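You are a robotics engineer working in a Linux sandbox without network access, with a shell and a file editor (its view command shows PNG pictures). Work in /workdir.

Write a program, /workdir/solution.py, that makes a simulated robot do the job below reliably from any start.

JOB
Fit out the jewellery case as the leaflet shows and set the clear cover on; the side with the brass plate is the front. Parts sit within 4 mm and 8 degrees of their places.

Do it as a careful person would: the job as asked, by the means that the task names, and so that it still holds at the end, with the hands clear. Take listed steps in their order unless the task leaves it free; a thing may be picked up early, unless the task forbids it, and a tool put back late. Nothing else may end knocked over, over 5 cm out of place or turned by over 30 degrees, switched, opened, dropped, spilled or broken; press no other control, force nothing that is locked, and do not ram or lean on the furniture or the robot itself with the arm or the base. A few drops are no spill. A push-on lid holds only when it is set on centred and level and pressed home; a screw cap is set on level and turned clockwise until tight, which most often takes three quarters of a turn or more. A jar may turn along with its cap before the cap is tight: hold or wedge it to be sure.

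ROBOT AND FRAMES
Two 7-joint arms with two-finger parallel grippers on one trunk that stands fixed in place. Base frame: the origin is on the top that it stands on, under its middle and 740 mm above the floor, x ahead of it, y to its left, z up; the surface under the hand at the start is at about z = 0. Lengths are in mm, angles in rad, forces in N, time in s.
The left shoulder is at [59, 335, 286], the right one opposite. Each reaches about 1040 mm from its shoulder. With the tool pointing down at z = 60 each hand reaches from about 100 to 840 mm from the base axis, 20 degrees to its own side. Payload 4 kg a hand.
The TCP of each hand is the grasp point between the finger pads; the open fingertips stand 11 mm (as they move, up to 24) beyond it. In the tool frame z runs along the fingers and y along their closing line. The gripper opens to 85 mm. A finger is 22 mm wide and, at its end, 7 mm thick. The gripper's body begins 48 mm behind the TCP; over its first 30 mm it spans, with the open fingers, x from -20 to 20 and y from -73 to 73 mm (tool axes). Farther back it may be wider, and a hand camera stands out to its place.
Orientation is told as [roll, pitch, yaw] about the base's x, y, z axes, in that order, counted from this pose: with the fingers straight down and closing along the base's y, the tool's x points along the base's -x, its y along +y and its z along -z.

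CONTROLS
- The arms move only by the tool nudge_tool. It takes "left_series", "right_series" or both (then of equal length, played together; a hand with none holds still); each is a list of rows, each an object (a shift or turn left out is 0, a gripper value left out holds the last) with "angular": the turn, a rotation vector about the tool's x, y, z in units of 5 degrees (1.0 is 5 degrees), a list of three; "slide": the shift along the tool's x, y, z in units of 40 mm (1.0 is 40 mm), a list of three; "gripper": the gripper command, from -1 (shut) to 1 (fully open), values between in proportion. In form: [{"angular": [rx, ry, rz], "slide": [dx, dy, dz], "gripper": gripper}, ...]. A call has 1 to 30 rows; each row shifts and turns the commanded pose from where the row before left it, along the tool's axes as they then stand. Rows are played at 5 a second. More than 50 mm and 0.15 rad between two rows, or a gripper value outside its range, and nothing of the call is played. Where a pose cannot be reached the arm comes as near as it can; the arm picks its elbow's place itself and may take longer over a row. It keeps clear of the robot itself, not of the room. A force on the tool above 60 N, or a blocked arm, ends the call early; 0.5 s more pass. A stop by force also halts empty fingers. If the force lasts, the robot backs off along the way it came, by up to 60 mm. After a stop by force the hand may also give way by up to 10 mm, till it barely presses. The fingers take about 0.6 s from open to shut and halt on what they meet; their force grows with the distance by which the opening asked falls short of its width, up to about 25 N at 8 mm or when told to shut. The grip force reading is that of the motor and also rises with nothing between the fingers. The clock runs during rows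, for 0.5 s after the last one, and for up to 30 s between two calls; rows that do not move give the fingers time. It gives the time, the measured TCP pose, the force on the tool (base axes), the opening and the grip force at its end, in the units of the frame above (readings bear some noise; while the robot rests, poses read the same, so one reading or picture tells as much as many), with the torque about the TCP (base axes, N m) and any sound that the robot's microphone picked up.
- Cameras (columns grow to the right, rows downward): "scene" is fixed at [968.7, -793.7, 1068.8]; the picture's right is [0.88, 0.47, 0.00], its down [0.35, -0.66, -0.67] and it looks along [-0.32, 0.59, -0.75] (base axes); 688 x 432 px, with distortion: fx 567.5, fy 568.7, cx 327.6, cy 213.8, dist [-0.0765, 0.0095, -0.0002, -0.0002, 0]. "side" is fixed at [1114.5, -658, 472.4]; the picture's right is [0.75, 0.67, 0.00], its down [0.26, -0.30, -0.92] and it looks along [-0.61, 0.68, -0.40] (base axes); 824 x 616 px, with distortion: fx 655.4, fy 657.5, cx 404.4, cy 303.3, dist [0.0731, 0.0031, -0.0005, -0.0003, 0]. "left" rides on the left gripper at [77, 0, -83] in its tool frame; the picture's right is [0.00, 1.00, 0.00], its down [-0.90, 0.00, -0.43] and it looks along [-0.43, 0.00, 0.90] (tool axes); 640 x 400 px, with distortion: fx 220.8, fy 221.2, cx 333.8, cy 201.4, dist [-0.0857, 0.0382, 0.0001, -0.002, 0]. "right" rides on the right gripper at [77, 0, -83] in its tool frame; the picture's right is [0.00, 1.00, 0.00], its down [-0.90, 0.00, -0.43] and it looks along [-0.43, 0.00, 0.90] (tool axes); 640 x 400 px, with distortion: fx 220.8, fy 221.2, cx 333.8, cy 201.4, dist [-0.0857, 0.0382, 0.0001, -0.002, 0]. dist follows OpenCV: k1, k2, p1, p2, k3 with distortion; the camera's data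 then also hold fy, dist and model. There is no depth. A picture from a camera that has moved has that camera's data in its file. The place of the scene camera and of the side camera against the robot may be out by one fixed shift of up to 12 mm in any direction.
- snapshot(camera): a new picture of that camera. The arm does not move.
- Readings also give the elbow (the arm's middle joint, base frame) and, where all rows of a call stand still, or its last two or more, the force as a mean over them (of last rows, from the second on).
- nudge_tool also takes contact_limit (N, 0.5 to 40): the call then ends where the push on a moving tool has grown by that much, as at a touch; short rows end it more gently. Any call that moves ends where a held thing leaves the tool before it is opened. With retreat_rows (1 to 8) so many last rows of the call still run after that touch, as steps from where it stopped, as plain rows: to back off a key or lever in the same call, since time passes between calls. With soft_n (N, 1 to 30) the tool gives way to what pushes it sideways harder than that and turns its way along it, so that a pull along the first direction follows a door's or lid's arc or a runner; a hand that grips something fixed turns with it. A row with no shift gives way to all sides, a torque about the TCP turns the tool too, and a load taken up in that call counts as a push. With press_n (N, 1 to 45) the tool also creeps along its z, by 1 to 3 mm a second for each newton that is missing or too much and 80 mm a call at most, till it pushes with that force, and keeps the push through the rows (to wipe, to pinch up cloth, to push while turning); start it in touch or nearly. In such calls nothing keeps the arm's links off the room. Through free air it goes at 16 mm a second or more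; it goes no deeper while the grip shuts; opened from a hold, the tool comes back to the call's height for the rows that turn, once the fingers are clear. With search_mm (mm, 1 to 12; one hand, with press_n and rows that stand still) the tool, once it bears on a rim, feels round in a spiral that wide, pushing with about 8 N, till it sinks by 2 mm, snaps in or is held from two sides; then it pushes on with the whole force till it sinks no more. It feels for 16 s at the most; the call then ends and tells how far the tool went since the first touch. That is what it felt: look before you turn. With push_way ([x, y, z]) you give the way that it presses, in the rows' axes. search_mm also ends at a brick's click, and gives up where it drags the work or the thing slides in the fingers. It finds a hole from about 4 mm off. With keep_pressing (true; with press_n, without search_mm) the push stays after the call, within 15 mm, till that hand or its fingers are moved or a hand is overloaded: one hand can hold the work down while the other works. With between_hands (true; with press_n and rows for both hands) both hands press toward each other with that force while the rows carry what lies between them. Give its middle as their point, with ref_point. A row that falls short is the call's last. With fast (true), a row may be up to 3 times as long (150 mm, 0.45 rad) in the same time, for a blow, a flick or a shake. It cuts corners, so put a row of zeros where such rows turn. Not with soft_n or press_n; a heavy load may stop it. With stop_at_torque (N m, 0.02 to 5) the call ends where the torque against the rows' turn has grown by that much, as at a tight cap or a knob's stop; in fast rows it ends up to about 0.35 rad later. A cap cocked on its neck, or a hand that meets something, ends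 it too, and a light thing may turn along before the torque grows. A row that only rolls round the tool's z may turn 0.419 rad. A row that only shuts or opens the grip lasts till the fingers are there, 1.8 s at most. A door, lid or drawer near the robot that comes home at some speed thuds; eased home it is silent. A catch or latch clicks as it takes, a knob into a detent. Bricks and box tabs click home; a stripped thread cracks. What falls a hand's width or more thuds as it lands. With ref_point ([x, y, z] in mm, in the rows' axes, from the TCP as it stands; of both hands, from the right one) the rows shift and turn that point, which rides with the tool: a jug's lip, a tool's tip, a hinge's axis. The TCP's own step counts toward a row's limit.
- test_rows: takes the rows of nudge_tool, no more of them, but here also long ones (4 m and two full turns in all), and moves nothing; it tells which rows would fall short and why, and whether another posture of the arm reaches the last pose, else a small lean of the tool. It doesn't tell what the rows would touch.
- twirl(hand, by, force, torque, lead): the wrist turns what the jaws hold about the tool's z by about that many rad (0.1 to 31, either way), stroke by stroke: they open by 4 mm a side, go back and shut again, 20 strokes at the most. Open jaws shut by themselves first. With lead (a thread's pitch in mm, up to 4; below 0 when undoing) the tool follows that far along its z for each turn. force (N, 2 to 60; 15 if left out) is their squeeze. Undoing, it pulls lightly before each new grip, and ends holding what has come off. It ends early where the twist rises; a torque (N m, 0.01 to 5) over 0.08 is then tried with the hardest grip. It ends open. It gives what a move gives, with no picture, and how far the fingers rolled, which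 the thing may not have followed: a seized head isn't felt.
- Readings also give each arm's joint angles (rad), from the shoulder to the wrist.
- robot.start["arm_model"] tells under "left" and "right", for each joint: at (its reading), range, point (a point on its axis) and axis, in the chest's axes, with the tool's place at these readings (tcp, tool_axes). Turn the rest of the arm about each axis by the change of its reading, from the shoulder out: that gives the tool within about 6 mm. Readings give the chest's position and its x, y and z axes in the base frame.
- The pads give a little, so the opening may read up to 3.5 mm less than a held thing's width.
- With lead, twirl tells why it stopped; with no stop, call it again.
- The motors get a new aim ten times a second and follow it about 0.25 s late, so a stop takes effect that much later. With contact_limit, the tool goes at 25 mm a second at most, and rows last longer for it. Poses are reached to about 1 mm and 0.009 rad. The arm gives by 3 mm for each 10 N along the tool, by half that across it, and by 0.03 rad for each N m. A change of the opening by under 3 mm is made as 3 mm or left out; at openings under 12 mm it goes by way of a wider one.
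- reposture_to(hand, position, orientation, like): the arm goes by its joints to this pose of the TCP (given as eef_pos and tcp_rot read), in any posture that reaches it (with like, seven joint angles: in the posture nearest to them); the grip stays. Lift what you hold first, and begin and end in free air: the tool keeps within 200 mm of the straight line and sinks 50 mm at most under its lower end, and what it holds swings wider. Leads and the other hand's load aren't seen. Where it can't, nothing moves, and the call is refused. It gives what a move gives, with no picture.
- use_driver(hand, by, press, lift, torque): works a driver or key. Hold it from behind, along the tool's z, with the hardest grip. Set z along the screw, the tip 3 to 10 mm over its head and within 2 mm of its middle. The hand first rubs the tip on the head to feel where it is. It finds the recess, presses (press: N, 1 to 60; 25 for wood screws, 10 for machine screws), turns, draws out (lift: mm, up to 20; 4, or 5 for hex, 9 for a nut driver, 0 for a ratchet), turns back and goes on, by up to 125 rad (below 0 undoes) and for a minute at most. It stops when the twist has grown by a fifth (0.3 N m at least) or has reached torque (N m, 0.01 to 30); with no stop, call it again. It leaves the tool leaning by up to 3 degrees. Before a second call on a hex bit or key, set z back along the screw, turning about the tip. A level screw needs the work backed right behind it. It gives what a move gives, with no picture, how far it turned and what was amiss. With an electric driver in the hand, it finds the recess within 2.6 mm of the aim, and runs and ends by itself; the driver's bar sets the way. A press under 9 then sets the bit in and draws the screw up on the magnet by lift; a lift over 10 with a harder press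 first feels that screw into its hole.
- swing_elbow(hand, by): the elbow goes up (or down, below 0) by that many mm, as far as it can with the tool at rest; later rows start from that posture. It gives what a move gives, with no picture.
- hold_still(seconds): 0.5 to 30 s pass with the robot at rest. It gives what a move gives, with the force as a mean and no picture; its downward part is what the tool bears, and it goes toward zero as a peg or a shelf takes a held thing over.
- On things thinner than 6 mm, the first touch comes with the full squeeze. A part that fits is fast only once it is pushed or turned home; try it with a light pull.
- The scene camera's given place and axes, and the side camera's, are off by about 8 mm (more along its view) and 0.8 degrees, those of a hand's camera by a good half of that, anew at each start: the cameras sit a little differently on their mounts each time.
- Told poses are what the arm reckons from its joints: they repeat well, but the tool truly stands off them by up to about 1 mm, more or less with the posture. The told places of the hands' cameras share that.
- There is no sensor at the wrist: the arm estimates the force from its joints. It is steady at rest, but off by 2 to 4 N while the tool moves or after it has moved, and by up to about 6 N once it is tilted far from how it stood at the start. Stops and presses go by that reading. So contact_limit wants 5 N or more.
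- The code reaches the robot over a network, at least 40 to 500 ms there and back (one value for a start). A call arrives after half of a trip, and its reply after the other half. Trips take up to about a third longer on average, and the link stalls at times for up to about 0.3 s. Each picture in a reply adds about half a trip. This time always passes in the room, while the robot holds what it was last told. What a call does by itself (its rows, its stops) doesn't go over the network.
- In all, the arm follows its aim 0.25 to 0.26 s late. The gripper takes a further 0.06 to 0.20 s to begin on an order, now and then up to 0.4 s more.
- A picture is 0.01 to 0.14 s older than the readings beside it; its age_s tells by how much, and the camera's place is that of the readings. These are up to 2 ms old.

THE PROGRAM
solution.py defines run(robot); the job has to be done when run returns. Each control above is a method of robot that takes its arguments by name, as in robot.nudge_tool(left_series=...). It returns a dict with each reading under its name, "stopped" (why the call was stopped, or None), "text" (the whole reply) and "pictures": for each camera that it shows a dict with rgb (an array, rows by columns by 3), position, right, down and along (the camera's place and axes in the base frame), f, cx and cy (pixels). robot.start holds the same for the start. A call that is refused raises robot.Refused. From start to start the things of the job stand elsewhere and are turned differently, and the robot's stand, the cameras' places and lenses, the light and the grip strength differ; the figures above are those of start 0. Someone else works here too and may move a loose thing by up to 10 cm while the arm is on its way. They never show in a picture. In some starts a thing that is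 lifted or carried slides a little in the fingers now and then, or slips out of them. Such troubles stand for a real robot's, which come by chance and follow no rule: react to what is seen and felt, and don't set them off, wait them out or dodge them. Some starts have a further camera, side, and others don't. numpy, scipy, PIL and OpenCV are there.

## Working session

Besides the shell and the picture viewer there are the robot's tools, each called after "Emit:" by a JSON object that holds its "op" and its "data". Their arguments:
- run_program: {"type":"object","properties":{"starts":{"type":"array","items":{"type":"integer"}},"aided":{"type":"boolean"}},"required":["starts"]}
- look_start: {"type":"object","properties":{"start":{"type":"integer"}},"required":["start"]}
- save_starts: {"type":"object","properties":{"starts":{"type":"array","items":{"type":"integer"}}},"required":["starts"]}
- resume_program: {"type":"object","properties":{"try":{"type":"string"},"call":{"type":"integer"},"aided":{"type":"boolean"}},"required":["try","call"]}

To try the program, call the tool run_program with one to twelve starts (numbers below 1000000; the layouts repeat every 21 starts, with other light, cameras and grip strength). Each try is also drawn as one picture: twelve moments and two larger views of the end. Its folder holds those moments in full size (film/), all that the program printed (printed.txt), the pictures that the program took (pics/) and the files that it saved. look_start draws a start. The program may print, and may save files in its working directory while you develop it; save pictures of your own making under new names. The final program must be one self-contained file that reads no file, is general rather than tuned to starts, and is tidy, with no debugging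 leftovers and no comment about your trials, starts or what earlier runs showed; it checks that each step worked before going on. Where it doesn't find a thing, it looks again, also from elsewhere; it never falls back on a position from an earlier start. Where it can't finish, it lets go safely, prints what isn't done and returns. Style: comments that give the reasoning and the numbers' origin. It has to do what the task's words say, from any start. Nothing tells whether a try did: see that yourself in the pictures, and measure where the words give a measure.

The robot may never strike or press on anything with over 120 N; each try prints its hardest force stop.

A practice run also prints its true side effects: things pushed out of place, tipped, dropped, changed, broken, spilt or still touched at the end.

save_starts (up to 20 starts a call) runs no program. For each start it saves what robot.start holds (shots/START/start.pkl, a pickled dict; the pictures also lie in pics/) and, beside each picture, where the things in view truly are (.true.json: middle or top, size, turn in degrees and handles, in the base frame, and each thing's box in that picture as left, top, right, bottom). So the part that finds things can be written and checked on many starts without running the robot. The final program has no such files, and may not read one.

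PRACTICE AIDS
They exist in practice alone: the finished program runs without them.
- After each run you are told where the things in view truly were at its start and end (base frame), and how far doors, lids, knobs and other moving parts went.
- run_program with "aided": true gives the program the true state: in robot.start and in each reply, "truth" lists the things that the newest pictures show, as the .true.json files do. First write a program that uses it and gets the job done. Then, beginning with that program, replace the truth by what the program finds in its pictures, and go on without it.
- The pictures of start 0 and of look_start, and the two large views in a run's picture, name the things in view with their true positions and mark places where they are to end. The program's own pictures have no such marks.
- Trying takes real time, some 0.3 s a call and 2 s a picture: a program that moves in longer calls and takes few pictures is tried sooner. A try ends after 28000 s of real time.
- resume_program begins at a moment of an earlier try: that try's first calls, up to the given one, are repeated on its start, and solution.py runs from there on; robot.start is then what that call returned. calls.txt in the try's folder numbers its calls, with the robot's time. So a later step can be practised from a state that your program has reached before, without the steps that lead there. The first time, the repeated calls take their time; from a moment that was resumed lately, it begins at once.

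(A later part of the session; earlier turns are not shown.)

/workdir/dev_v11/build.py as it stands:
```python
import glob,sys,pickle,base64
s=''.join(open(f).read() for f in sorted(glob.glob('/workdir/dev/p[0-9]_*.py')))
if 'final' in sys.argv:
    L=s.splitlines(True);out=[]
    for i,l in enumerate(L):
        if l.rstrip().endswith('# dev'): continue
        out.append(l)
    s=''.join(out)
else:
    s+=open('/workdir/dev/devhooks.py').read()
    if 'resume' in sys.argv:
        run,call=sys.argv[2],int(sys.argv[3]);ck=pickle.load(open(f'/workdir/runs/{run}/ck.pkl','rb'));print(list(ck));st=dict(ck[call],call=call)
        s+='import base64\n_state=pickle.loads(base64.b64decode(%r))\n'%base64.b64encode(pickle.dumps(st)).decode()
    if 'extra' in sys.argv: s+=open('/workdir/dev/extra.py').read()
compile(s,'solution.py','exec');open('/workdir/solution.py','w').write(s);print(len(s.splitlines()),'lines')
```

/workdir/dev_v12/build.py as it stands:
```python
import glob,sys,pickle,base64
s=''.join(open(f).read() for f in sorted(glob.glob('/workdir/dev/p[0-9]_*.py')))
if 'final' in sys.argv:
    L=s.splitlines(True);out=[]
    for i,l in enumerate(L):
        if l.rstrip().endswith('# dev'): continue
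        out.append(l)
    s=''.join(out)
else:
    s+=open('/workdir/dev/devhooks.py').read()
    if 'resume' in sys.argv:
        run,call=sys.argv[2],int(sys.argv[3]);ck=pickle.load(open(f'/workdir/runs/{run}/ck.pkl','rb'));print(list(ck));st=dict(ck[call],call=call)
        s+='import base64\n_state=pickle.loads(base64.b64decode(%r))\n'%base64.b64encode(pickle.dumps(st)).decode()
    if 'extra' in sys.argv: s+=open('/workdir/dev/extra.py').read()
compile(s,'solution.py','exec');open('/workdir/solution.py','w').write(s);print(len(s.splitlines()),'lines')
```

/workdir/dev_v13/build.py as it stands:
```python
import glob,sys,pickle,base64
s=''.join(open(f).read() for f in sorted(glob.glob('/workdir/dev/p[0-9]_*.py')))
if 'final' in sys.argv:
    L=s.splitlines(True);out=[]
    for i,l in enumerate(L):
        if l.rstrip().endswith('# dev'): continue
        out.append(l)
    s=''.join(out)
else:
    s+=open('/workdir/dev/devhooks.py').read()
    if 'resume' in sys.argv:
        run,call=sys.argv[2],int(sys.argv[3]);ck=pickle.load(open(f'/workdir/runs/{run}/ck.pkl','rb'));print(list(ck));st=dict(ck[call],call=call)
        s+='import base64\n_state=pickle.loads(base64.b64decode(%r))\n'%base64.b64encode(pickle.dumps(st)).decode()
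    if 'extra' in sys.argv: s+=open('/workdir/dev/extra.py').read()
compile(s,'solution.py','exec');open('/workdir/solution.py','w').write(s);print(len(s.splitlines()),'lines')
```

```bash
cd /workdir; sed -n 860,1130p solution.py
```

```text
        """From the shoulder to the elbow at its highest."""
        wrist = self.wrist(T)
        stretch = norm(wrist, axis=-1, keepdims=True)
        slope = np.arcsin(wrist[..., 2:] / stretch) + np.arccos(np.clip(
            (self.UPPER ** 2 + stretch ** 2 - self.FORE ** 2) / (2 * self.UPPER * stretch), -1, 1))
        return self.UPPER * np.concatenate([np.cos(slope) * unit(wrist[..., :2]), np.sin(slope)], axis=-1)

    def posture(self, T):
        """The upper arm's slope; the way that the wrist bends (0 is down), how far it bends, and its roll."""
        elbow, wrist = self.elbow(T), self.wrist(T)
        forearm, aside, fingers = unit(wrist - elbow), unit(np.cross((0, 0, 1), wrist)), T[..., :3, 2]
        x, y, z = np.einsum("...i,...ij->j...", forearm, T[..., :3, :3])
        way = np.arctan2((fingers * aside).sum(axis=-1), (fingers * np.cross(aside, forearm)).sum(axis=-1))
        return np.arcsin(elbow[..., 2] / self.UPPER), way, np.arccos(np.clip(z, -1, 1)), np.arctan2(y, x)

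    def leeway(self, poses, roll):
        """The least angle by which a way, begun at that roll, keeps off the joints' ends and off a straight wrist.

        The wrist bends by 2.04 rad and rolls by 3.05; the elbow folds till the wrist is 230 mm from the shoulder.
        """
        _, way, bend, rolls = self.posture(np.array(poses))
        return min(bend.min() - 0.3, 2.0 - bend.max(), 2.3 - abs(way).max(), 3.0 - abs(np.unwrap(np.r_[roll, rolls])[1:]).max(),
                   (norm(self.wrist(np.array(poses)), axis=1).min() - 250) / self.FORE)

    def bones(self, T):
        """Points along the middle of the forearm and the wrist."""
        joints = [self.shoulder + self.elbow(T), self.shoulder + self.wrist(T), (T @ (0, 0, -130, 1))[..., :3]]
        return np.concatenate([np.linspace(a, b, 6, axis=-2) for a, b in zip(joints, joints[1:])], axis=-2)

    def within_reach(self, T, spare=0.0):
        """The pose, drawn toward the shoulder as far as needed."""
        wrist = self.wrist(T)
        excess = norm(wrist[:2]) - math.sqrt((self.REACH + spare) ** 2 - wrist[2] ** 2)
        return shift(*-max(excess, 0) * unit(wrist[:2])) @ T

    def at_height(self, T, z):
        return T if abs(z - T[2, 3]) < 1 else self.within_reach(shift(z=z - T[2, 3]) @ T)

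    def play(self, rows, **options):
        """Plays rows; gives why they were stopped, or None."""
        for k in range(0, len(rows), 30):
            if self.call("nudge_tool", **{f"{self.side}_series": rows[k:k + 30]}, **options)["stopped"]:
                return self.readings["stopped"]
        return None

    def path(self, start, goal, step, turns):
        """Poses step mm apart on the straight way to goal, with so many extra turns about the vertical."""
        change, way = goal @ inv(start), goal[:3, 3] - start[:3, 3]
        yaw = math.atan2(change[1, 0] - change[0, 1], change[0, 0] + change[1, 1]) + turns * 2 * math.pi
        rest = rotvec(inv(start) @ turn(z=-yaw) @ goal)
        count = math.ceil(max(norm(way) / step, (abs(yaw) + norm(rest)) / min(0.135, step / 100), 1e-9))
        poses = [self.within_reach(pose(start[:3, 3] + t * way, (turn(z=t * yaw) @ start @ turn(*t * rest))[:3, :3]), 5)
                 for t in np.linspace(0, 1, count + 1)[1:]]
        longest = norm(np.diff([start, *poses], axis=0)[:, :3, 3], axis=1).max()
        return poses if longest < 47 or step < 3 else self.path(start, goal, step / 2, turns)  # a row takes 50 mm and 0.15 rad

    def route(self, start, goal, step, roll):
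        """The shortest way to goal with leeway: turning either way round, and if need be with the fingers down meanwhile."""
        one, other = (self.within_reach(pointing_down(T[:3, 3], heading(T[:3, 1]) - math.pi / 2)) for T in (start, goal))
        ways = [self.path(start, goal, step, turns) for turns in (0, -1, 1)]
        ways += [self.path(start, one, step, 0) + self.path(one, other, step, turns) + self.path(other, goal, step, 0)
                 for turns in (0, -1, 1)]
        return max(ways, key=lambda way: min(self.leeway(way, roll), 0.15) - len(way) * step / 1e5)

    def follow(self, poses, **options):
        """Plays the way through poses. Rows count from the commanded pose, which the arm misses by a
        random half millimetre each time; so that pose is kept track of, as a running mean."""
        if not self.near(self.aim, 1.8):
            self.aim, self.landings = self.tool, 1
        rows = [inv(before) @ after for before, after in zip([self.aim, *poses], poses)]
        stopped = self.play([{"slide": (row[:3, 3] / 40).tolist(), "angular": (rotvec(row) / (5 * DEG)).tolist()}
                             for row in rows], **options)
        self.landings = 1 if stopped or not self.near(poses[-1], 1.8) else min(self.landings + 1, 5)
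        miss = inv(poses[-1]) @ self.tool
        self.aim = poses[-1] @ shift(*miss[:3, 3] / self.landings) @ turn(*rotvec(miss) / self.landings)
        return stopped

    def feel(self, *goals, step, **options):
        """A short move from goal to goal that may end at a touch."""
        self.follow([T for start, goal in zip([self.tool, *goals], goals) for T in self.path(start, goal, step, 0)], **options)

    def near(self, T, within=5.0):
        miss = inv(T) @ self.tool
        return norm(miss[:3, 3]) < within and norm(rotvec(miss)) < 0.006 * within

    def stage(self, poses, **options):
        """A part of a way, short enough for the elbow not to drift far; tells whether the arm kept to it."""
        stopped = self.follow(poses, **options)
        if stopped:
            raise Trouble(f"the {self.side} arm was {stopped.split(';')[0]}")
        if self.load and not self.load.grip.holds(self.gap):
            raise Trouble(f"the {self.load.shape.name} slipped out of the fingers")
        if self.sag() > 100:  # an elbow that has sunk to the side could sweep the leaflet
            self.call("swing_elbow", hand=self.side, by=float(self.sag()))
        if not self.near(poses[-1], 2.4) and norm(self.read("ft_force")) > 9:  # the reading strays by up to 6 N
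            raise Trouble(f"the {self.side} hand bears on something")
        return self.near(poses[-1], 2.4)

    def go(self, *goals, step=40.0, **options):
        """A move through free air: a stop, or not getting to the last goal, is a trouble."""
        for goal in goals:
            for attempt in range(0 if self.near(goal, 0.3 if goal is goals[-1] else 3) else 4):
                poses = self.route(self.tool, goal, step, self.roll)
                if all(self.stage(poses[k:k + 10], **options) for k in range(0, len(poses), 10)):
                    break
        if not self.near(goals[-1]):
            self.stuck = True
            raise Trouble(f"the {self.side} arm fell short of its goal")

    def sag(self):
        """How far the elbow is under the highest place that it could swing to."""
        along, out = unit(self.wrist(self.tool)), self.read("elbow") - self.shoulder
        out -= along * (out @ along)
        return norm(out) * norm(along[:2]) - out[2]

    def unwind(self):
        """An arm with a flipped shoulder or wrist or a sunk elbow can't follow straight ways; it goes home by its joints."""
        if self.stuck or abs(self.read("joint angles") - self.EASY)[:6].max() > 2 or self.sag() > 100:
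            self.stuck = False
            self.feel(self.at_height(self.tool, 370), step=20)  # on the way it may sink by 50 mm
            with contextlib.suppress(Trouble):  # refused, it carries on as it is
                self.call("reposture_to", hand=self.side, position=[*self.home[:2, 3], 370],
                          orientation=[0, 0, math.pi], like=self.EASY)

    def set_gap(self, gap):
        """Asks for an opening (0 for a full squeeze) and waits till the fingers rest."""
        if gap != self.asked:
            self.play([{"gripper": min(1.0, gap / 42.5 - 1)}, {}, {}])
            self.asked = gap
        return self.gap


# -------------------------------------------------------------------------------------- grips

class Grip:
    """A way to hold a shape: the tool's pose in the shape's frame, and the width between the pads."""

    def __init__(self, closing, approach, tips, width, cost=0.0, seats=False, give=4.0, short=0.0):
        self.T = pose(tips - tip_reach(width) * approach, np.stack([np.cross(closing, approach), closing, approach], 1))
        self.width, self.cost = width, cost
        self.seats = seats  # whether the part can be put in the case like this
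        self.give = give    # how much less than the width the opening may read
        self.short = short  # how far over its seat the part is when the fingertips meet the rim

    def holds(self, gap):
        return max(1.5, self.width - self.give) < gap < self.width + 4


@functools.lru_cache(None)
def grips(shape):
    x, y, z = axes = np.eye(3)
    if shape in (LONG, SHORT):
        # From above, between two crossings, with one end about under the camera; the posts that hold a
        # short one in the rack leave only its top half free there.
        ahead, tips = (25.5, -8) if shape is LONG else (-20, -1)
        by_top = [Grip(s * y, -z, (-s * ahead, 0, tips), 4, seats=True) for s in (-1, 1)]
        return by_top + [Grip(s * y, -end * x, end * (shape.high[0] - 18) * x, 4) for s in (-1, 1) for end in (-1, 1)]
    if shape in (CONE, COVER):
        # By the shaft or the knob, with the tips past its axis; a tipped cone by the edges of its foot.
        middle, width = (22 * z, 19) if shape is CONE else (62 * z, 22)
        frames = [(turn(z=k * math.pi / 4) @ turn(x=tilt * DEG), k, abs(tilt)) for k in range(8) for tilt in range(-140, 141, 10)]
        return [Grip(T[:3, 0], -T[:3, 2], middle - 4 * abs(T[2, 1]) * T[:3, 2], width, k % 2, tilt <= 20) if tilt <= 60 else
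                Grip(T[:3, 0], -T[:3, 2], 3 * z, 2 * abs(T[:3, 0]) @ shape.high)
                for T, k, tilt in frames if tilt <= 60 or shape is CONE and k % 2 == 0]
    found = []
    for k, sign, angle, depth in itertools.product(range(3), (-1, 1), np.arange(36) * 10 * DEG, (4, 11.5, 22)):
        approach = turn(*angle * axes[k])[:3, :3] @ axes[k - 1]
        surface = -shape.solids[0].span(np.zeros(3), -approach[None])[1] * approach
        tips = surface + depth * approach
        # A cell has no room for the fingers, so a part that is held deep slides down its last 11 mm alone.
        short = max(0, RIM - FLOOR - shape.high[2] - tips[2] + 11 * abs(approach[1]))
        seats = k == 0 and depth > 4 and approach[2] < -0.93 and short < 13
        # A roll may then bounce off its wall; a pillow fills its cell, and turns easily in a shallow grip.
        cost = k + {4: 20, 11.5: 4 * (shape is PILLOW), 22: 4 * (shape is ROLL)}[depth]
        found.append(Grip(sign * axes[k], approach, tips, 2 * shape.high[k], cost, seats, 14 if shape is PILLOW else 4, short))
    return found


def scoops(thing):
    """Grips across a fallen divider, all along it but off its middle, so that the other hand has room.

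    The fingertips reach the middle of its lower edge, or only its upper half if it stands steeply.
    Leaning by 12 degrees, the hand has one finger on a board and the other on the table.
    """
    shape, x, found = thing.shape, np.array([1.0, 0, 0]), []
    places = np.linspace(13, shape.high[0] - 5, round(shape.high[0] / 10))
    for tilt in (0, -12, 12):
        down = apply(turn(x=tilt * DEG), unit(-thing.T[2, :3] * (0, 1, 1)))
        across, edge = np.cross(x, down), shape.high[2] * abs(down[2])
        width = 2 * abs(across) @ shape.high  # the squeeze may turn it to any narrower one
        for cost, depth in enumerate([edge + 1.5, edge, edge / 2, 0][:4 if edge > 7 else 2]):
            found += [Grip(sign * across, down, place * x + depth * down, width, 2 * cost + abs(place) / 25, give=width)
                      for place in (*places, *-places) for sign in (-1, 1)]
    return found


def uprighted(T):
    """A divider's pose, rolled about its length till its faces are plumb."""
    return T @ turn(x=-math.atan2(T[2, 1], T[2, 2]))


def flat_on_pads(held):
    """The pose in the tool's frame that a squeeze turns a divider to, when it comes to bear on its faces."""
    axis = np.cross(held[:3, 1] * np.sign(held[1, 1]), (0, 1, 0))
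    return pose(held[:3, 3] * (1, 0, 1), (turn(*unit(axis) * math.asin(norm(axis))) @ held)[:3, :3])


@functools.lru_cache(None)
def hand_shape(gap, whole=False):
    """The gripper in the tool's frame; the whole hand takes in its knuckles, its camera, the box opposite and the wrist."""
    rest = [box((-20, 20), (-73, 73), (-104, -80)), box((38, 98), (-25, 25), (-125, -68)),
            box((-60, -38), (-20, 20), (-132, -82)), box((-45, 45), (-45, 45), (-350, -170))]
    return Shape("hand", "dark", gripper(gap) + rest * whole, spacing=50)


@functools.lru_cache(None)
def hand_points(gap):
    return np.vstack([solid.wire for solid in hand_shape(gap, True).solids])


def way_in(T):
    """The way that the open fingers come down round a part: as plumb as their planes allow."""
    return unit(np.array([0, 0, -1]) + T[2, 1] * T[:3, 1])


def hands_apart(A, gap, B, other_gap):
    """The room between two hands at those tool poses and openings."""
    return hand_shape(other_gap, True).distance(apply(inv(B) @ A, hand_points(gap)[::2])).min()


def arms_apart(one, A, other, B):
    """Whether two arms at tool poses (arrays of them) keep clear: their links are up to 100 mm thick."""
    return norm(one.bones(A)[..., None, :] - other.bones(B)[..., None, :, :], axis=-1).min(axis=(-2, -1)) > 150


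@functools.lru_cache(None)
def slants():
    """Tool poses at the origin, slanted so that a second hand has room beside them."""
    return np.array([pointing_down((0, 0, 0), yaw * DEG) @ turn(*tilt * DEG * axis) for yaw in range(0, 360, 15)
                     for axis in np.eye(3)[:2] for tilt in (-60, -45, -30, 30, 45, 60)])


def strain(arm, T):
    """How awkward tool poses (an array of them) are for an arm; infinite where they are out of reach."""
    wrist, tilt = arm.wrist(T), np.arccos(np.clip(-T[..., 2, 2], -1, 1))
    stretch = np.maximum(norm(wrist, axis=-1), norm(wrist + (0, 0, 50), axis=-1))  # with room to lift
    slope, way, bend, roll = arm.posture(T)
    # A flatter upper arm grazes the leaflet; the other bounds leave leeway for the way there.
    possible = ((stretch < arm.REACH) & (norm(wrist, axis=-1) > 300) & (slope > 0.26) & (abs(way) < 1.75)
                & (bend > 0.5) & (bend < 1.9) & (abs(roll) < 2.2) & (tilt < 66 * DEG))
    return np.where(possible, tilt / (8 * DEG) + (roll / (90 * DEG)) ** 2 + 3 * ramp(slope, 0.6, 0.26), np.inf)


# ------------------------------------------------------------------------------------ the job

HALF_TURN = turn(z=math.pi)  # every part looks the same after it

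# A planned move of a part, either to a rest (a pose in the base frame) or to its seat (in the case's).
Move = collections.namedtuple("Move", "arm grip opening rest seat")

# A held part: its pose in the tool's frame, and the tool's pose when it was picked (None after a change of hands).
Load = collections.namedtuple("Load", "shape grip held origin")

# Where to aim, off the measured pose (x, y, turn), try after try: the steps are about as long as a seat has play.
BIASES = [(1.2 * x, 1.2 * y, 0) for x, y in ((0, 0), (0, 1), (1, 0), (-1, 0), (0, -1), (1, 1), (-1, 1), (1, -1), (-1, -1))]
# The cover can turn about its round knob, and its edges are too faint against the full case to show that.
# It has 2.5 mm of play a side, which is 1.4 degrees either way.
COVER_BIASES = [(0, 0, k * DEG) for k in (0, 2, -2, 4, -4, 6, -6)] + [(2 * x, 2 * y, 0) for x, y, _ in BIASES[1:5]]


def way_into_seat(shape, seat, near, bias, short):
```

```bash
cd /workdir; python3 dev/build.py; cat dev/brief.sh
```

```text
1928 lines
#!/bin/bash
# short digest of a run's log
python3 - "$@" <<'P'
import sys,re
for r in sys.argv[1:]:
    print('#####',r);L=open(f'/workdir/runs/{r}/log.txt').read().splitlines()
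    for l in L:
        m=re.search(r'ERR\((\S+) (\S+) (\S+)\|(\S+) tilt (\d+)/(\d+)',l);bad=False
        if m:
            e=[float(x) for x in m.groups()];bad=max(map(abs,e[:3]))>(3 if ' found ' in l else 2) or abs(e[3])>3 or abs(e[4]-e[5])>4
        s=re.search(r'short by (\S+)',l)
        if bad or re.search('TROUBLE|Traceback|Error|again|searched|left the|spots|not there',l) or (s and float(s[1])>3.5) or ('STOP' in l and 'as was asked' not in l): print(l[:210])
    print(L[-1])
P
```

Emit:
{"op": "run_program", "data": {"starts": [244,225], "aided": true}}

```text
start 244: the program ran to its end; ended at 1322 s after 894 calls; force stops 0; side effects: none; picture: runs/042_start244/film.png
truly, at the start (base frame, mm): jewellery case middle [543.0, 196.0, 19.0], turned 87.0 degrees; long divider middle [445.0, 465.0, 18.0], turned 90.0 degrees; short divider middle [595.0, 380.0, 18.0], turned 180.0 degrees; short divider middle [595.0, 430.0, 18.0], turned 180.0 degrees; short divider middle [595.0, 480.0, 18.0], turned 180.0 degrees; ring roll middle [698.0, -126.0, 25.0], turned 108.0 degrees; ring roll middle [607.0, -204.0, 25.0], turned 108.0 degrees; ring roll middle [660.0, -54.0, 25.0], turned 90.0 degrees; ring roll middle [620.0, 18.0, 25.0], turned 50.0 degrees; watch pillow middle [655.0, 569.0, 25.0], turned -79.0 degrees; watch pillow middle [571.0, 533.0, 25.0], turned 47.0 degrees; ring cone middle [601.0, -130.0, 30.0], turned 11.0 degrees; case cover middle [482.0, -85.0, 47.0], turned 90.0 degrees; case leaflet middle [272.0, 231.0, 133.0], turned 94.0 degrees; cover board middle [550.0, -85.0, 3.0], turned 90.0 degrees; divider rack middle [550.0, 465.0, 8.0], turned 90.0 degrees
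truly, at the end (base frame, mm): jewellery case middle [542.0, 188.0, 19.0], turned 87.0 degrees; long divider middle [542.0, 188.0, 24.0], turned -93.0 degrees; short divider middle [542.0, 188.0, 24.0], turned 177.0 degrees; short divider middle [540.0, 137.0, 24.0], turned 177.0 degrees; short divider middle [544.0, 239.0, 24.0], turned 177.0 degrees; ring roll middle [564.0, 263.0, 31.0], turned 88.0 degrees; ring roll middle [559.0, 162.0, 31.0], turned 87.0 degrees; ring roll middle [595.0, 263.0, 31.0], turned 88.0 degrees; ring roll middle [590.0, 162.0, 31.0], turned 87.0 degrees; watch pillow middle [507.0, 114.0, 31.0], turned -93.0 degrees; watch pillow middle [510.0, 215.0, 31.0], turned 89.0 degrees; ring cone middle [572.0, 110.0, 36.0], turned 87.0 degrees; case cover middle [543.0, 188.0, 53.0], turned 87.0 degrees; blue jeans middle [369.0, 714.0, 40.0], its own corners (two of the hem, then the upper outer ends) [[500.0, 738.0, 45.0], [394.0, 814.0, 29.0], [290.0, 814.0, 6.0], [343.0, 716.0, 10.0]], the middle of its top edge [285.0, 729.0, 5.0], 22% lying open; purple t-shirt middle [375.0, -344.0, 40.0], its own corners (two of the hem, then the upper outer ends) [[379.0, -264.0, 6.0], [398.0, -339.0, 5.0], [277.0, -360.0, 5.0], [448.0, -284.0, 7.0]], the middle of its top edge [323.0, -434.0, 5.0], 17% lying open; orders basket middle [365.0, 715.0, 43.0], turned 180.0 degrees
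the left arm was stopped in row 9 (left hand): the force on the tool changed by as much as was asked
the left arm was stopped in row 7 (left hand): the held thing left the tool
the left arm was stopped in row 2 (left hand): the held thing left the tool
the left arm was stopped in row 5 (left hand): the held thing left the tool
The case is fitted out and covered.

start 225: the program ran to its end; ended at 843 s after 596 calls; force stops 0; side effects: none; picture: runs/042_start225/film.png
truly, at the start (base frame, mm): jewellery case middle [585.0, 198.0, 19.0], turned 163.0 degrees; long divider middle [445.0, 465.0, 18.0], turned 90.0 degrees; short divider middle [595.0, 380.0, 18.0], turned 180.0 degrees; short divider middle [595.0, 430.0, 18.0], turned 180.0 degrees; short divider middle [595.0, 480.0, 18.0], turned 180.0 degrees; ring roll middle [611.0, -177.0, 25.0], turned -62.0 degrees; ring roll middle [660.0, -116.0, 25.0], turned 180.0 degrees; ring roll middle [660.0, -54.0, 25.0], turned 90.0 degrees; ring roll middle [661.0, 50.0, 23.0], turned -74.0 degrees; watch pillow middle [626.0, 540.0, 25.0], turned -124.0 degrees; watch pillow middle [519.0, 540.0, 25.0], turned 143.0 degrees; ring cone middle [679.0, -197.0, 30.0], turned -22.0 degrees; case cover middle [482.0, -85.0, 47.0], turned 90.0 degrees; case leaflet middle [275.0, 238.0, 133.0], turned 92.0 degrees; divider rack middle [550.0, 465.0, 8.0], turned 90.0 degrees; cover board middle [550.0, -85.0, 3.0], turned 90.0 degrees
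truly, at the end (base frame, mm): jewellery case middle [594.0, 195.0, 19.0], turned 163.0 degrees; long divider middle [594.0, 195.0, 24.0], turned -17.0 degrees; short divider middle [593.0, 195.0, 24.0], turned -107.0 degrees; short divider middle [642.0, 181.0, 24.0], turned -107.0 degrees; short divider middle [545.0, 210.0, 24.0], turned -107.0 degrees; ring roll middle [535.0, 264.0, 31.0], turned -17.0 degrees; ring roll middle [525.0, 234.0, 31.0], turned 164.0 degrees; ring roll middle [622.0, 204.0, 31.0], turned 163.0 degrees; ring roll middle [633.0, 235.0, 31.0], turned -17.0 degrees; watch pillow middle [560.0, 170.0, 31.0], turned 164.0 degrees; watch pillow middle [658.0, 140.0, 31.0], turned -16.0 degrees; ring cone middle [677.0, 205.0, 36.0], turned -17.0 degrees; case cover middle [594.0, 195.0, 53.0], turned 163.0 degrees; blue jeans middle [369.0, 714.0, 40.0], its own corners (two of the hem, then the upper outer ends) [[500.0, 738.0, 45.0], [394.0, 814.0, 29.0], [290.0, 814.0, 6.0], [343.0, 716.0, 10.0]], the middle of its top edge [285.0, 729.0, 5.0], 22% lying open; purple t-shirt middle [375.0, -344.0, 40.0], its own corners (two of the hem, then the upper outer ends) [[379.0, -264.0, 6.0], [398.0, -339.0, 5.0], [277.0, -360.0, 5.0], [448.0, -284.0, 7.0]], the middle of its top edge [323.0, -434.0, 5.0], 17% lying open; orders basket middle [365.0, 715.0, 43.0], turned 180.0 degrees
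the left arm was stopped in row 2 (left hand): the held thing left the tool
The case is fitted out and covered.
```

```bash
cd /workdir; cp dev_v13/final_v13.py solution.py; bash dev/brief.sh 042_start244 042_start225 | cut -c1-220
```

```text
##### 042_start244
72 174s found long divider <444.1 464.8 18.9|7.9 0.1 90.0> ERR(-1 -0 1|-0 tilt 8/0)
94 239s   miss <0.1 0.5 12.5|0.1 -0.1 0.2> ERR(-0 -0 3|0 tilt 0/3)
96 242s   miss <-0.0 0.3 -0.1|0.1 -0.1 0.1> ERR(0 -0 3|0 tilt 0/3)
195 440s TROUBLE the left arm was stopped in row 9 (left hand): the force on the tool changed by as much as was asked 
324 725s not there <-0.2 1.0 5.3|0.0 0.0 0.0> <560.0 168.7 89.1|179.9 0.0 -2.8> [-0.1  1.8 -1. ] [ 0.9  1.2  0.6  0.5 -0.6  1.5 -0.7]
401 869s STOP stopped in row 7 (left hand): the held thing left the tool <656.6 -12.9 116.0|-179.1 20.6 -116.1> 0.00 [1.6 0.6 1.1] [377.9 106.  446.2]
401 869s TROUBLE the left arm was stopped in row 7 (left hand): the held thing left the tool 
452 1007s spots [[634. -26.] [476. 470.] [490. 436.] [492. 504.] [656. -54.] [608. -50.] [496. 400.] [606.  -4.] [444. 486.] [658.   0.] [442. 450.] [490. 540.]]
483 1063s spots [[478. 468.] [490. 434.] [492. 502.] [446. 484.] [496. 388.] [ 658. -100.] [492. 546.] [ 662. -168.] [440. 448.]]
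519 1158s STOP stopped in row 2 (left hand): the held thing left the tool <490.0 430.4 116.6|180.0 0.0 60.6> 14.80 [1.5 1.2 0.2] [301.  279.9 627. ]
519 1158s TROUBLE the left arm was stopped in row 2 (left hand): the held thing left the tool 
552 1239s found ring roll <478.0 386.9 24.4|-0.0 -0.0 176.6> ERR(1 3 3|-0 tilt 0/90)
562 1275s inspect ring roll <476.6 384.4 24.4|0.0 -0.0 173.6> 0.43 was <478.0 386.9 24.4|-0.0 -0.0 176.6> ERR(-0 0 3|-3 tilt 0/90)
562 1277s   again <477.6 383.1 21.0|-90.0 0.0 177.7> 0.72 ERR(1 -1 0|1 tilt 90/90)
570 1295s spots [[622. -24.] [484. 476.] [450. 466.] [494. 510.] [602. -54.] [492. 546.] [638. -56.] [598.   2.] [646.   2.] [506. 448.] [596. 402.] [596. 454.]]
760 1757s STOP stopped in row 5 (left hand): the held thing left the tool <533.4 79.6 191.7|179.7 -0.2 -1.6> 0.00 [-0.6  1.   0.9] [274.9 211.1 627. ]
760 1757s TROUBLE the left arm was stopped in row 5 (left hand): the held thing left the tool 
792 1831s found cover <548.2 19.7 27.5|-0.0 -0.0 94.0> ERR(1 -6 0|3 tilt 0/11)
801 1858s inspect cover <548.3 18.8 26.9|-0.0 -0.0 94.0> 0.90 was <548.2 19.7 27.5|-0.0 -0.0 94.0> ERR(1 -7 -0|3 tilt 0/11)
801 1858s   turned <548.3 18.8 26.9|-0.0 -0.0 94.0> 0.90 ERR(1 -7 -0|3 tilt 0/11)
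808 1869s spots [[ 606. -116.] [614. -80.] [616. -44.] [ 572. -130.] [ 476. -136.] [ 534. -138.]]
817 1894s   in hand 0.23 moved <0.5 -0.3 0.0|0.0 -0.0 -0.3> ERR(2 -4 -0|3 tilt 0/11)
869 2013s not there <-1.3 -0.4 2.0|0.0 -0.3 0.1> <598.7 -115.6 188.3|179.9 -9.7 -3.4> [ 1.5  2.7 -4.9] [ 0.7  1.  -0.2  0.7  0.2  1.3 -0.8]
870 2015s not there <1.2 0.5 -2.2|-0.2 0.3 0.0> <600.4 -116.5 192.9|179.6 -10.4 -3.3> [ 0.6  3.1 -2.9] [ 0.7  1.  -0.2  0.7  0.2  1.3 -0.8]
894 2075s end
##### 042_start225
78 183s found long divider <442.6 465.7 18.5|7.5 -0.4 89.7> ERR(-2 1 1|-0 tilt 8/0)
78 183s found watch pillow <625.2 543.1 21.1|-0.6 -2.6 55.2> ERR(-1 3 -4|-1 tilt 3/0)
131 308s STOP stopped in row 2 (left hand): the held thing left the tool <575.0 380.6 95.8|-179.9 -0.2 -0.2> 0.00 [-0.6 -1.5 -0.6] [333.  353.1 604.9]
131 308s TROUBLE the left arm was stopped in row 2 (left hand): the held thing left the tool 
163 387s found ring cone <679.9 -195.5 7.6|-1.8 -9.1 158.5> ERR(4 -1 1|1 tilt 9/0)
365 800s not there <-1.1 -0.4 2.8|0.2 -0.5 0.4> <524.0 264.2 91.8|-179.9 -9.6 73.0> [ 0.2 -1.4 -0.9] [ 0.9  1.2  0.2  0.5 -0.3  1.3  0.5]
428 917s   again <679.4 -197.8 6.9|0.3 0.0 157.7> 0.64 ERR(0 -1 0|-0 tilt 0/0)
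435 932s spots [[ 632. -106.] [632. -70.] [632. -34.] [460. 470.] [ 620. -140.] [486. 444.] [610.  -6.] [654.  -6.] [494. 408.]]
449 962s not there <2.7 0.2 1.7|-0.0 -0.1 -0.4> <468.8 -406.1 318.3|180.0 0.1 0.1> [ 1.4  1.6 -0.6] [ 0.2  0.3  0.5  1.5 -0.1  1.4  0.3]
595 1289s not there <-2.6 -0.1 0.4|0.0 0.3 -0.4> <397.4 540.1 319.6|180.0 -0.3 0.4> [-1.9 -0.5 -2.3] [-0.5  0.2  0.   1.6 -0.   1.3  0.6]
596 1291s end
```

```bash
cd /workdir; grep -v "try \|pic s" runs/042_start244/log.txt | awk '$1>=180 && $1<=260' | cut -c1-200 | head -50; ls runs/041_start244/film | head -20; grep -n "reposture\|swing" runs/041_start244/calls.txt; cat dev/pl.py
```

```text
181 418s   case 0.87 <-0.1 -0.2 0.3|0.0 0.1 -0.0> ERR(0 -0 0|-0 tilt 0/0)
181 418s   check 0.97 0.96 <0.3 -0.4 -0.0|0.0 -0.0 -0.1> ERR(1 -1 0|-0 tilt 0/0)
181 418s ==== 3 short divider
181 418s   plan 10.06 
192 434s inspect short divider <595.4 477.4 18.0|0.0 0.0 -0.1> 0.98 was <595.9 479.7 18.0|0.0 0.0 -0.1> ERR(0 -1 -0|-0 tilt 0/0)
192 434s   plan 10.06 
195 440s STOP stopped in row 9 (left hand): the force on the tool changed by as much as was asked <575.6 477.6 50.3|179.9 0.1 -0.2> 13.30 [ 1.4 -0.9  3. ] [364.1 382.8 572. ]
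195 440s TROUBLE the left arm was stopped in row 9 (left hand): the force on the tool changed by as much as was asked 
225 499s   find case [0.81 0.81 0.26 0.21 0.14] <0.2 0.0 -0.1|-0.1 -0.1 -0.1> ERR(0 -0 -0|-0 tilt 0/0)
225 499s boards [<550.3 463.0 -0.0|-0.0 -0.0 -0.1> <550.2 -84.9 0.0|-0.0 -0.0 -0.0>] baskets [<366.5 -338.5 -0.0|-0.0 -0.0 -0.1> <367.5 713.8 -0.0|-0.0 -0.0 -0.0>]
225 514s found cover <481.9 -83.8 5.1|-0.0 0.0 90.1> ERR(-0 1 -1|0 tilt 0/0)
225 514s found short divider <595.4 477.1 18.1|-4.3 0.2 -0.1> ERR(0 -1 0|-0 tilt 4/0)
225 514s found ring roll <606.7 -202.7 24.4|-0.0 0.0 107.9> ERR(-0 1 -1|-0 tilt 0/0)
225 514s found ring roll <660.4 -53.8 26.2|-2.1 0.1 89.2> ERR(0 0 1|-1 tilt 2/0)
225 514s found ring roll <698.0 -124.3 24.4|0.0 0.0 107.3> ERR(-0 2 -1|-1 tilt 0/0)
225 514s found ring roll <620.1 19.1 24.4|-0.0 0.0 50.0> ERR(0 1 -1|-0 tilt 0/0)
225 514s found ring cone <600.6 -128.8 6.0|0.0 0.0 10.9> ERR(-0 1 -1|-0 tilt 0/0)
225 514s found watch pillow <570.9 531.9 24.4|-0.0 0.0 47.9> ERR(-0 -1 -1|-0 tilt 0/0)
225 514s found watch pillow <655.4 566.1 24.4|0.0 -0.0 99.7> ERR(0 -2 -1|-1 tilt 0/0)
225 514s ==== 3 short divider
225 514s   plan 25.07 
235 548s inspect short divider <595.7 477.6 18.0|0.0 -0.0 -0.2> 0.98 was <595.4 477.1 18.1|-4.3 0.2 -0.1> ERR(1 -0 0|-0 tilt 0/0)
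235 548s   plan 25.04 
239 554s gripped short divider 4.00 34.6 <575.8 477.6 42.0|180.0 0.0 -0.2> [ 1.5 -1.   1.3]
240 556s   in hand 1.00 moved <-0.2 -0.3 0.0|0.0 -0.0 -0.0> ERR(1 -1 0|-0 tilt 0/0)
244 565s   case 0.89 <-0.2 0.3 0.2|-0.0 0.1 0.1> ERR(0 -0 0|-0 tilt 0/0)
244 565s   refit <0.4 -0.6 1.6|-0.0 0.0 0.0> <20.0 0.9 23.9|-180.0 0.0 0.0>
244 565s   miss <-0.3 -0.6 13.2|0.3 -0.0 -0.1> ERR(1 -1 0|-0 tilt 0/0)
246 569s   case 0.91 <0.1 -0.0 0.0|0.1 0.0 0.0> ERR(0 -0 0|-0 tilt 0/0)
246 569s   refit <0.1 -0.5 1.5|-0.0 0.0 0.0> <19.7 0.7 24.0|-180.0 0.0 0.0>
246 569s   miss <0.1 -0.5 0.2|0.3 -0.1 -0.1> ERR(1 -1 0|-0 tilt 0/0)
247 582s STOP stopped in row 30 (left hand): the force on the tool changed by as much as was asked <526.5 247.3 47.9|179.8 -0.1 -3.1> 4.00 [2.5 0.7 1.5] [331.  274.  603.1]
247 582s   inserted, short by -0.42 0.00 [0.00 0.00 0] [2.5 0.7 1.5] 4.00
260 600s   case 0.84 <-0.2 -0.2 -0.1|0.0 -0.0 0.0> ERR(0 -1 0|-0 tilt 0/0)
260 600s   check 0.97 0.98 <0.3 -0.3 -0.0|0.0 -0.0 -0.0> ERR(0 -1 0|-0 tilt 0/0)
260 600s ==== 4 ring roll
260 600s   plan 14.55 
260 600s   plan 12.63 
260 600s   plan 14.55 
260 600s   plan 10.54 
00_0s.png
01_47s.png
02_93s.png
03_166s.png
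04_260s.png
05_420s.png
06_654s.png
07_808s.png
08_997s.png
09_1228s.png
10_1511s.png
11_1777s.png
422:422 620.2 s swing_elbow
424:424 622.0 s swing_elbow
426:426 623.8 s swing_elbow
428:428 625.5 s swing_elbow
430:430 627.3 s swing_elbow
432:432 629.1 s swing_elbow
434:434 630.8 s swing_elbow
436:436 632.6 s swing_elbow
440:440 639.4 s swing_elbow
450:450 656.2 s swing_elbow
457:457 671.9 s reposture_to
993:993 1520.1 s swing_elbow
997:997 1527.3 s swing_elbow
import json,glob,sys
L=[]
for f in sorted(glob.glob(f'/workdir/runs/{sys.argv[1]}/pics/*.json')):
    d=json.load(open(f));p=d['position'];n=f.split('/')[-1][:-5]
    if int(sys.argv[2])<=int(n.split('_')[0])<=int(sys.argv[3]): L.append('%s%s(%d,%d,%d)'%(n.split('_')[0],n.split('_')[1][0],*p) if p[2]<380 else n.split('_')[0]+'^')
print(' '.join(L))
```

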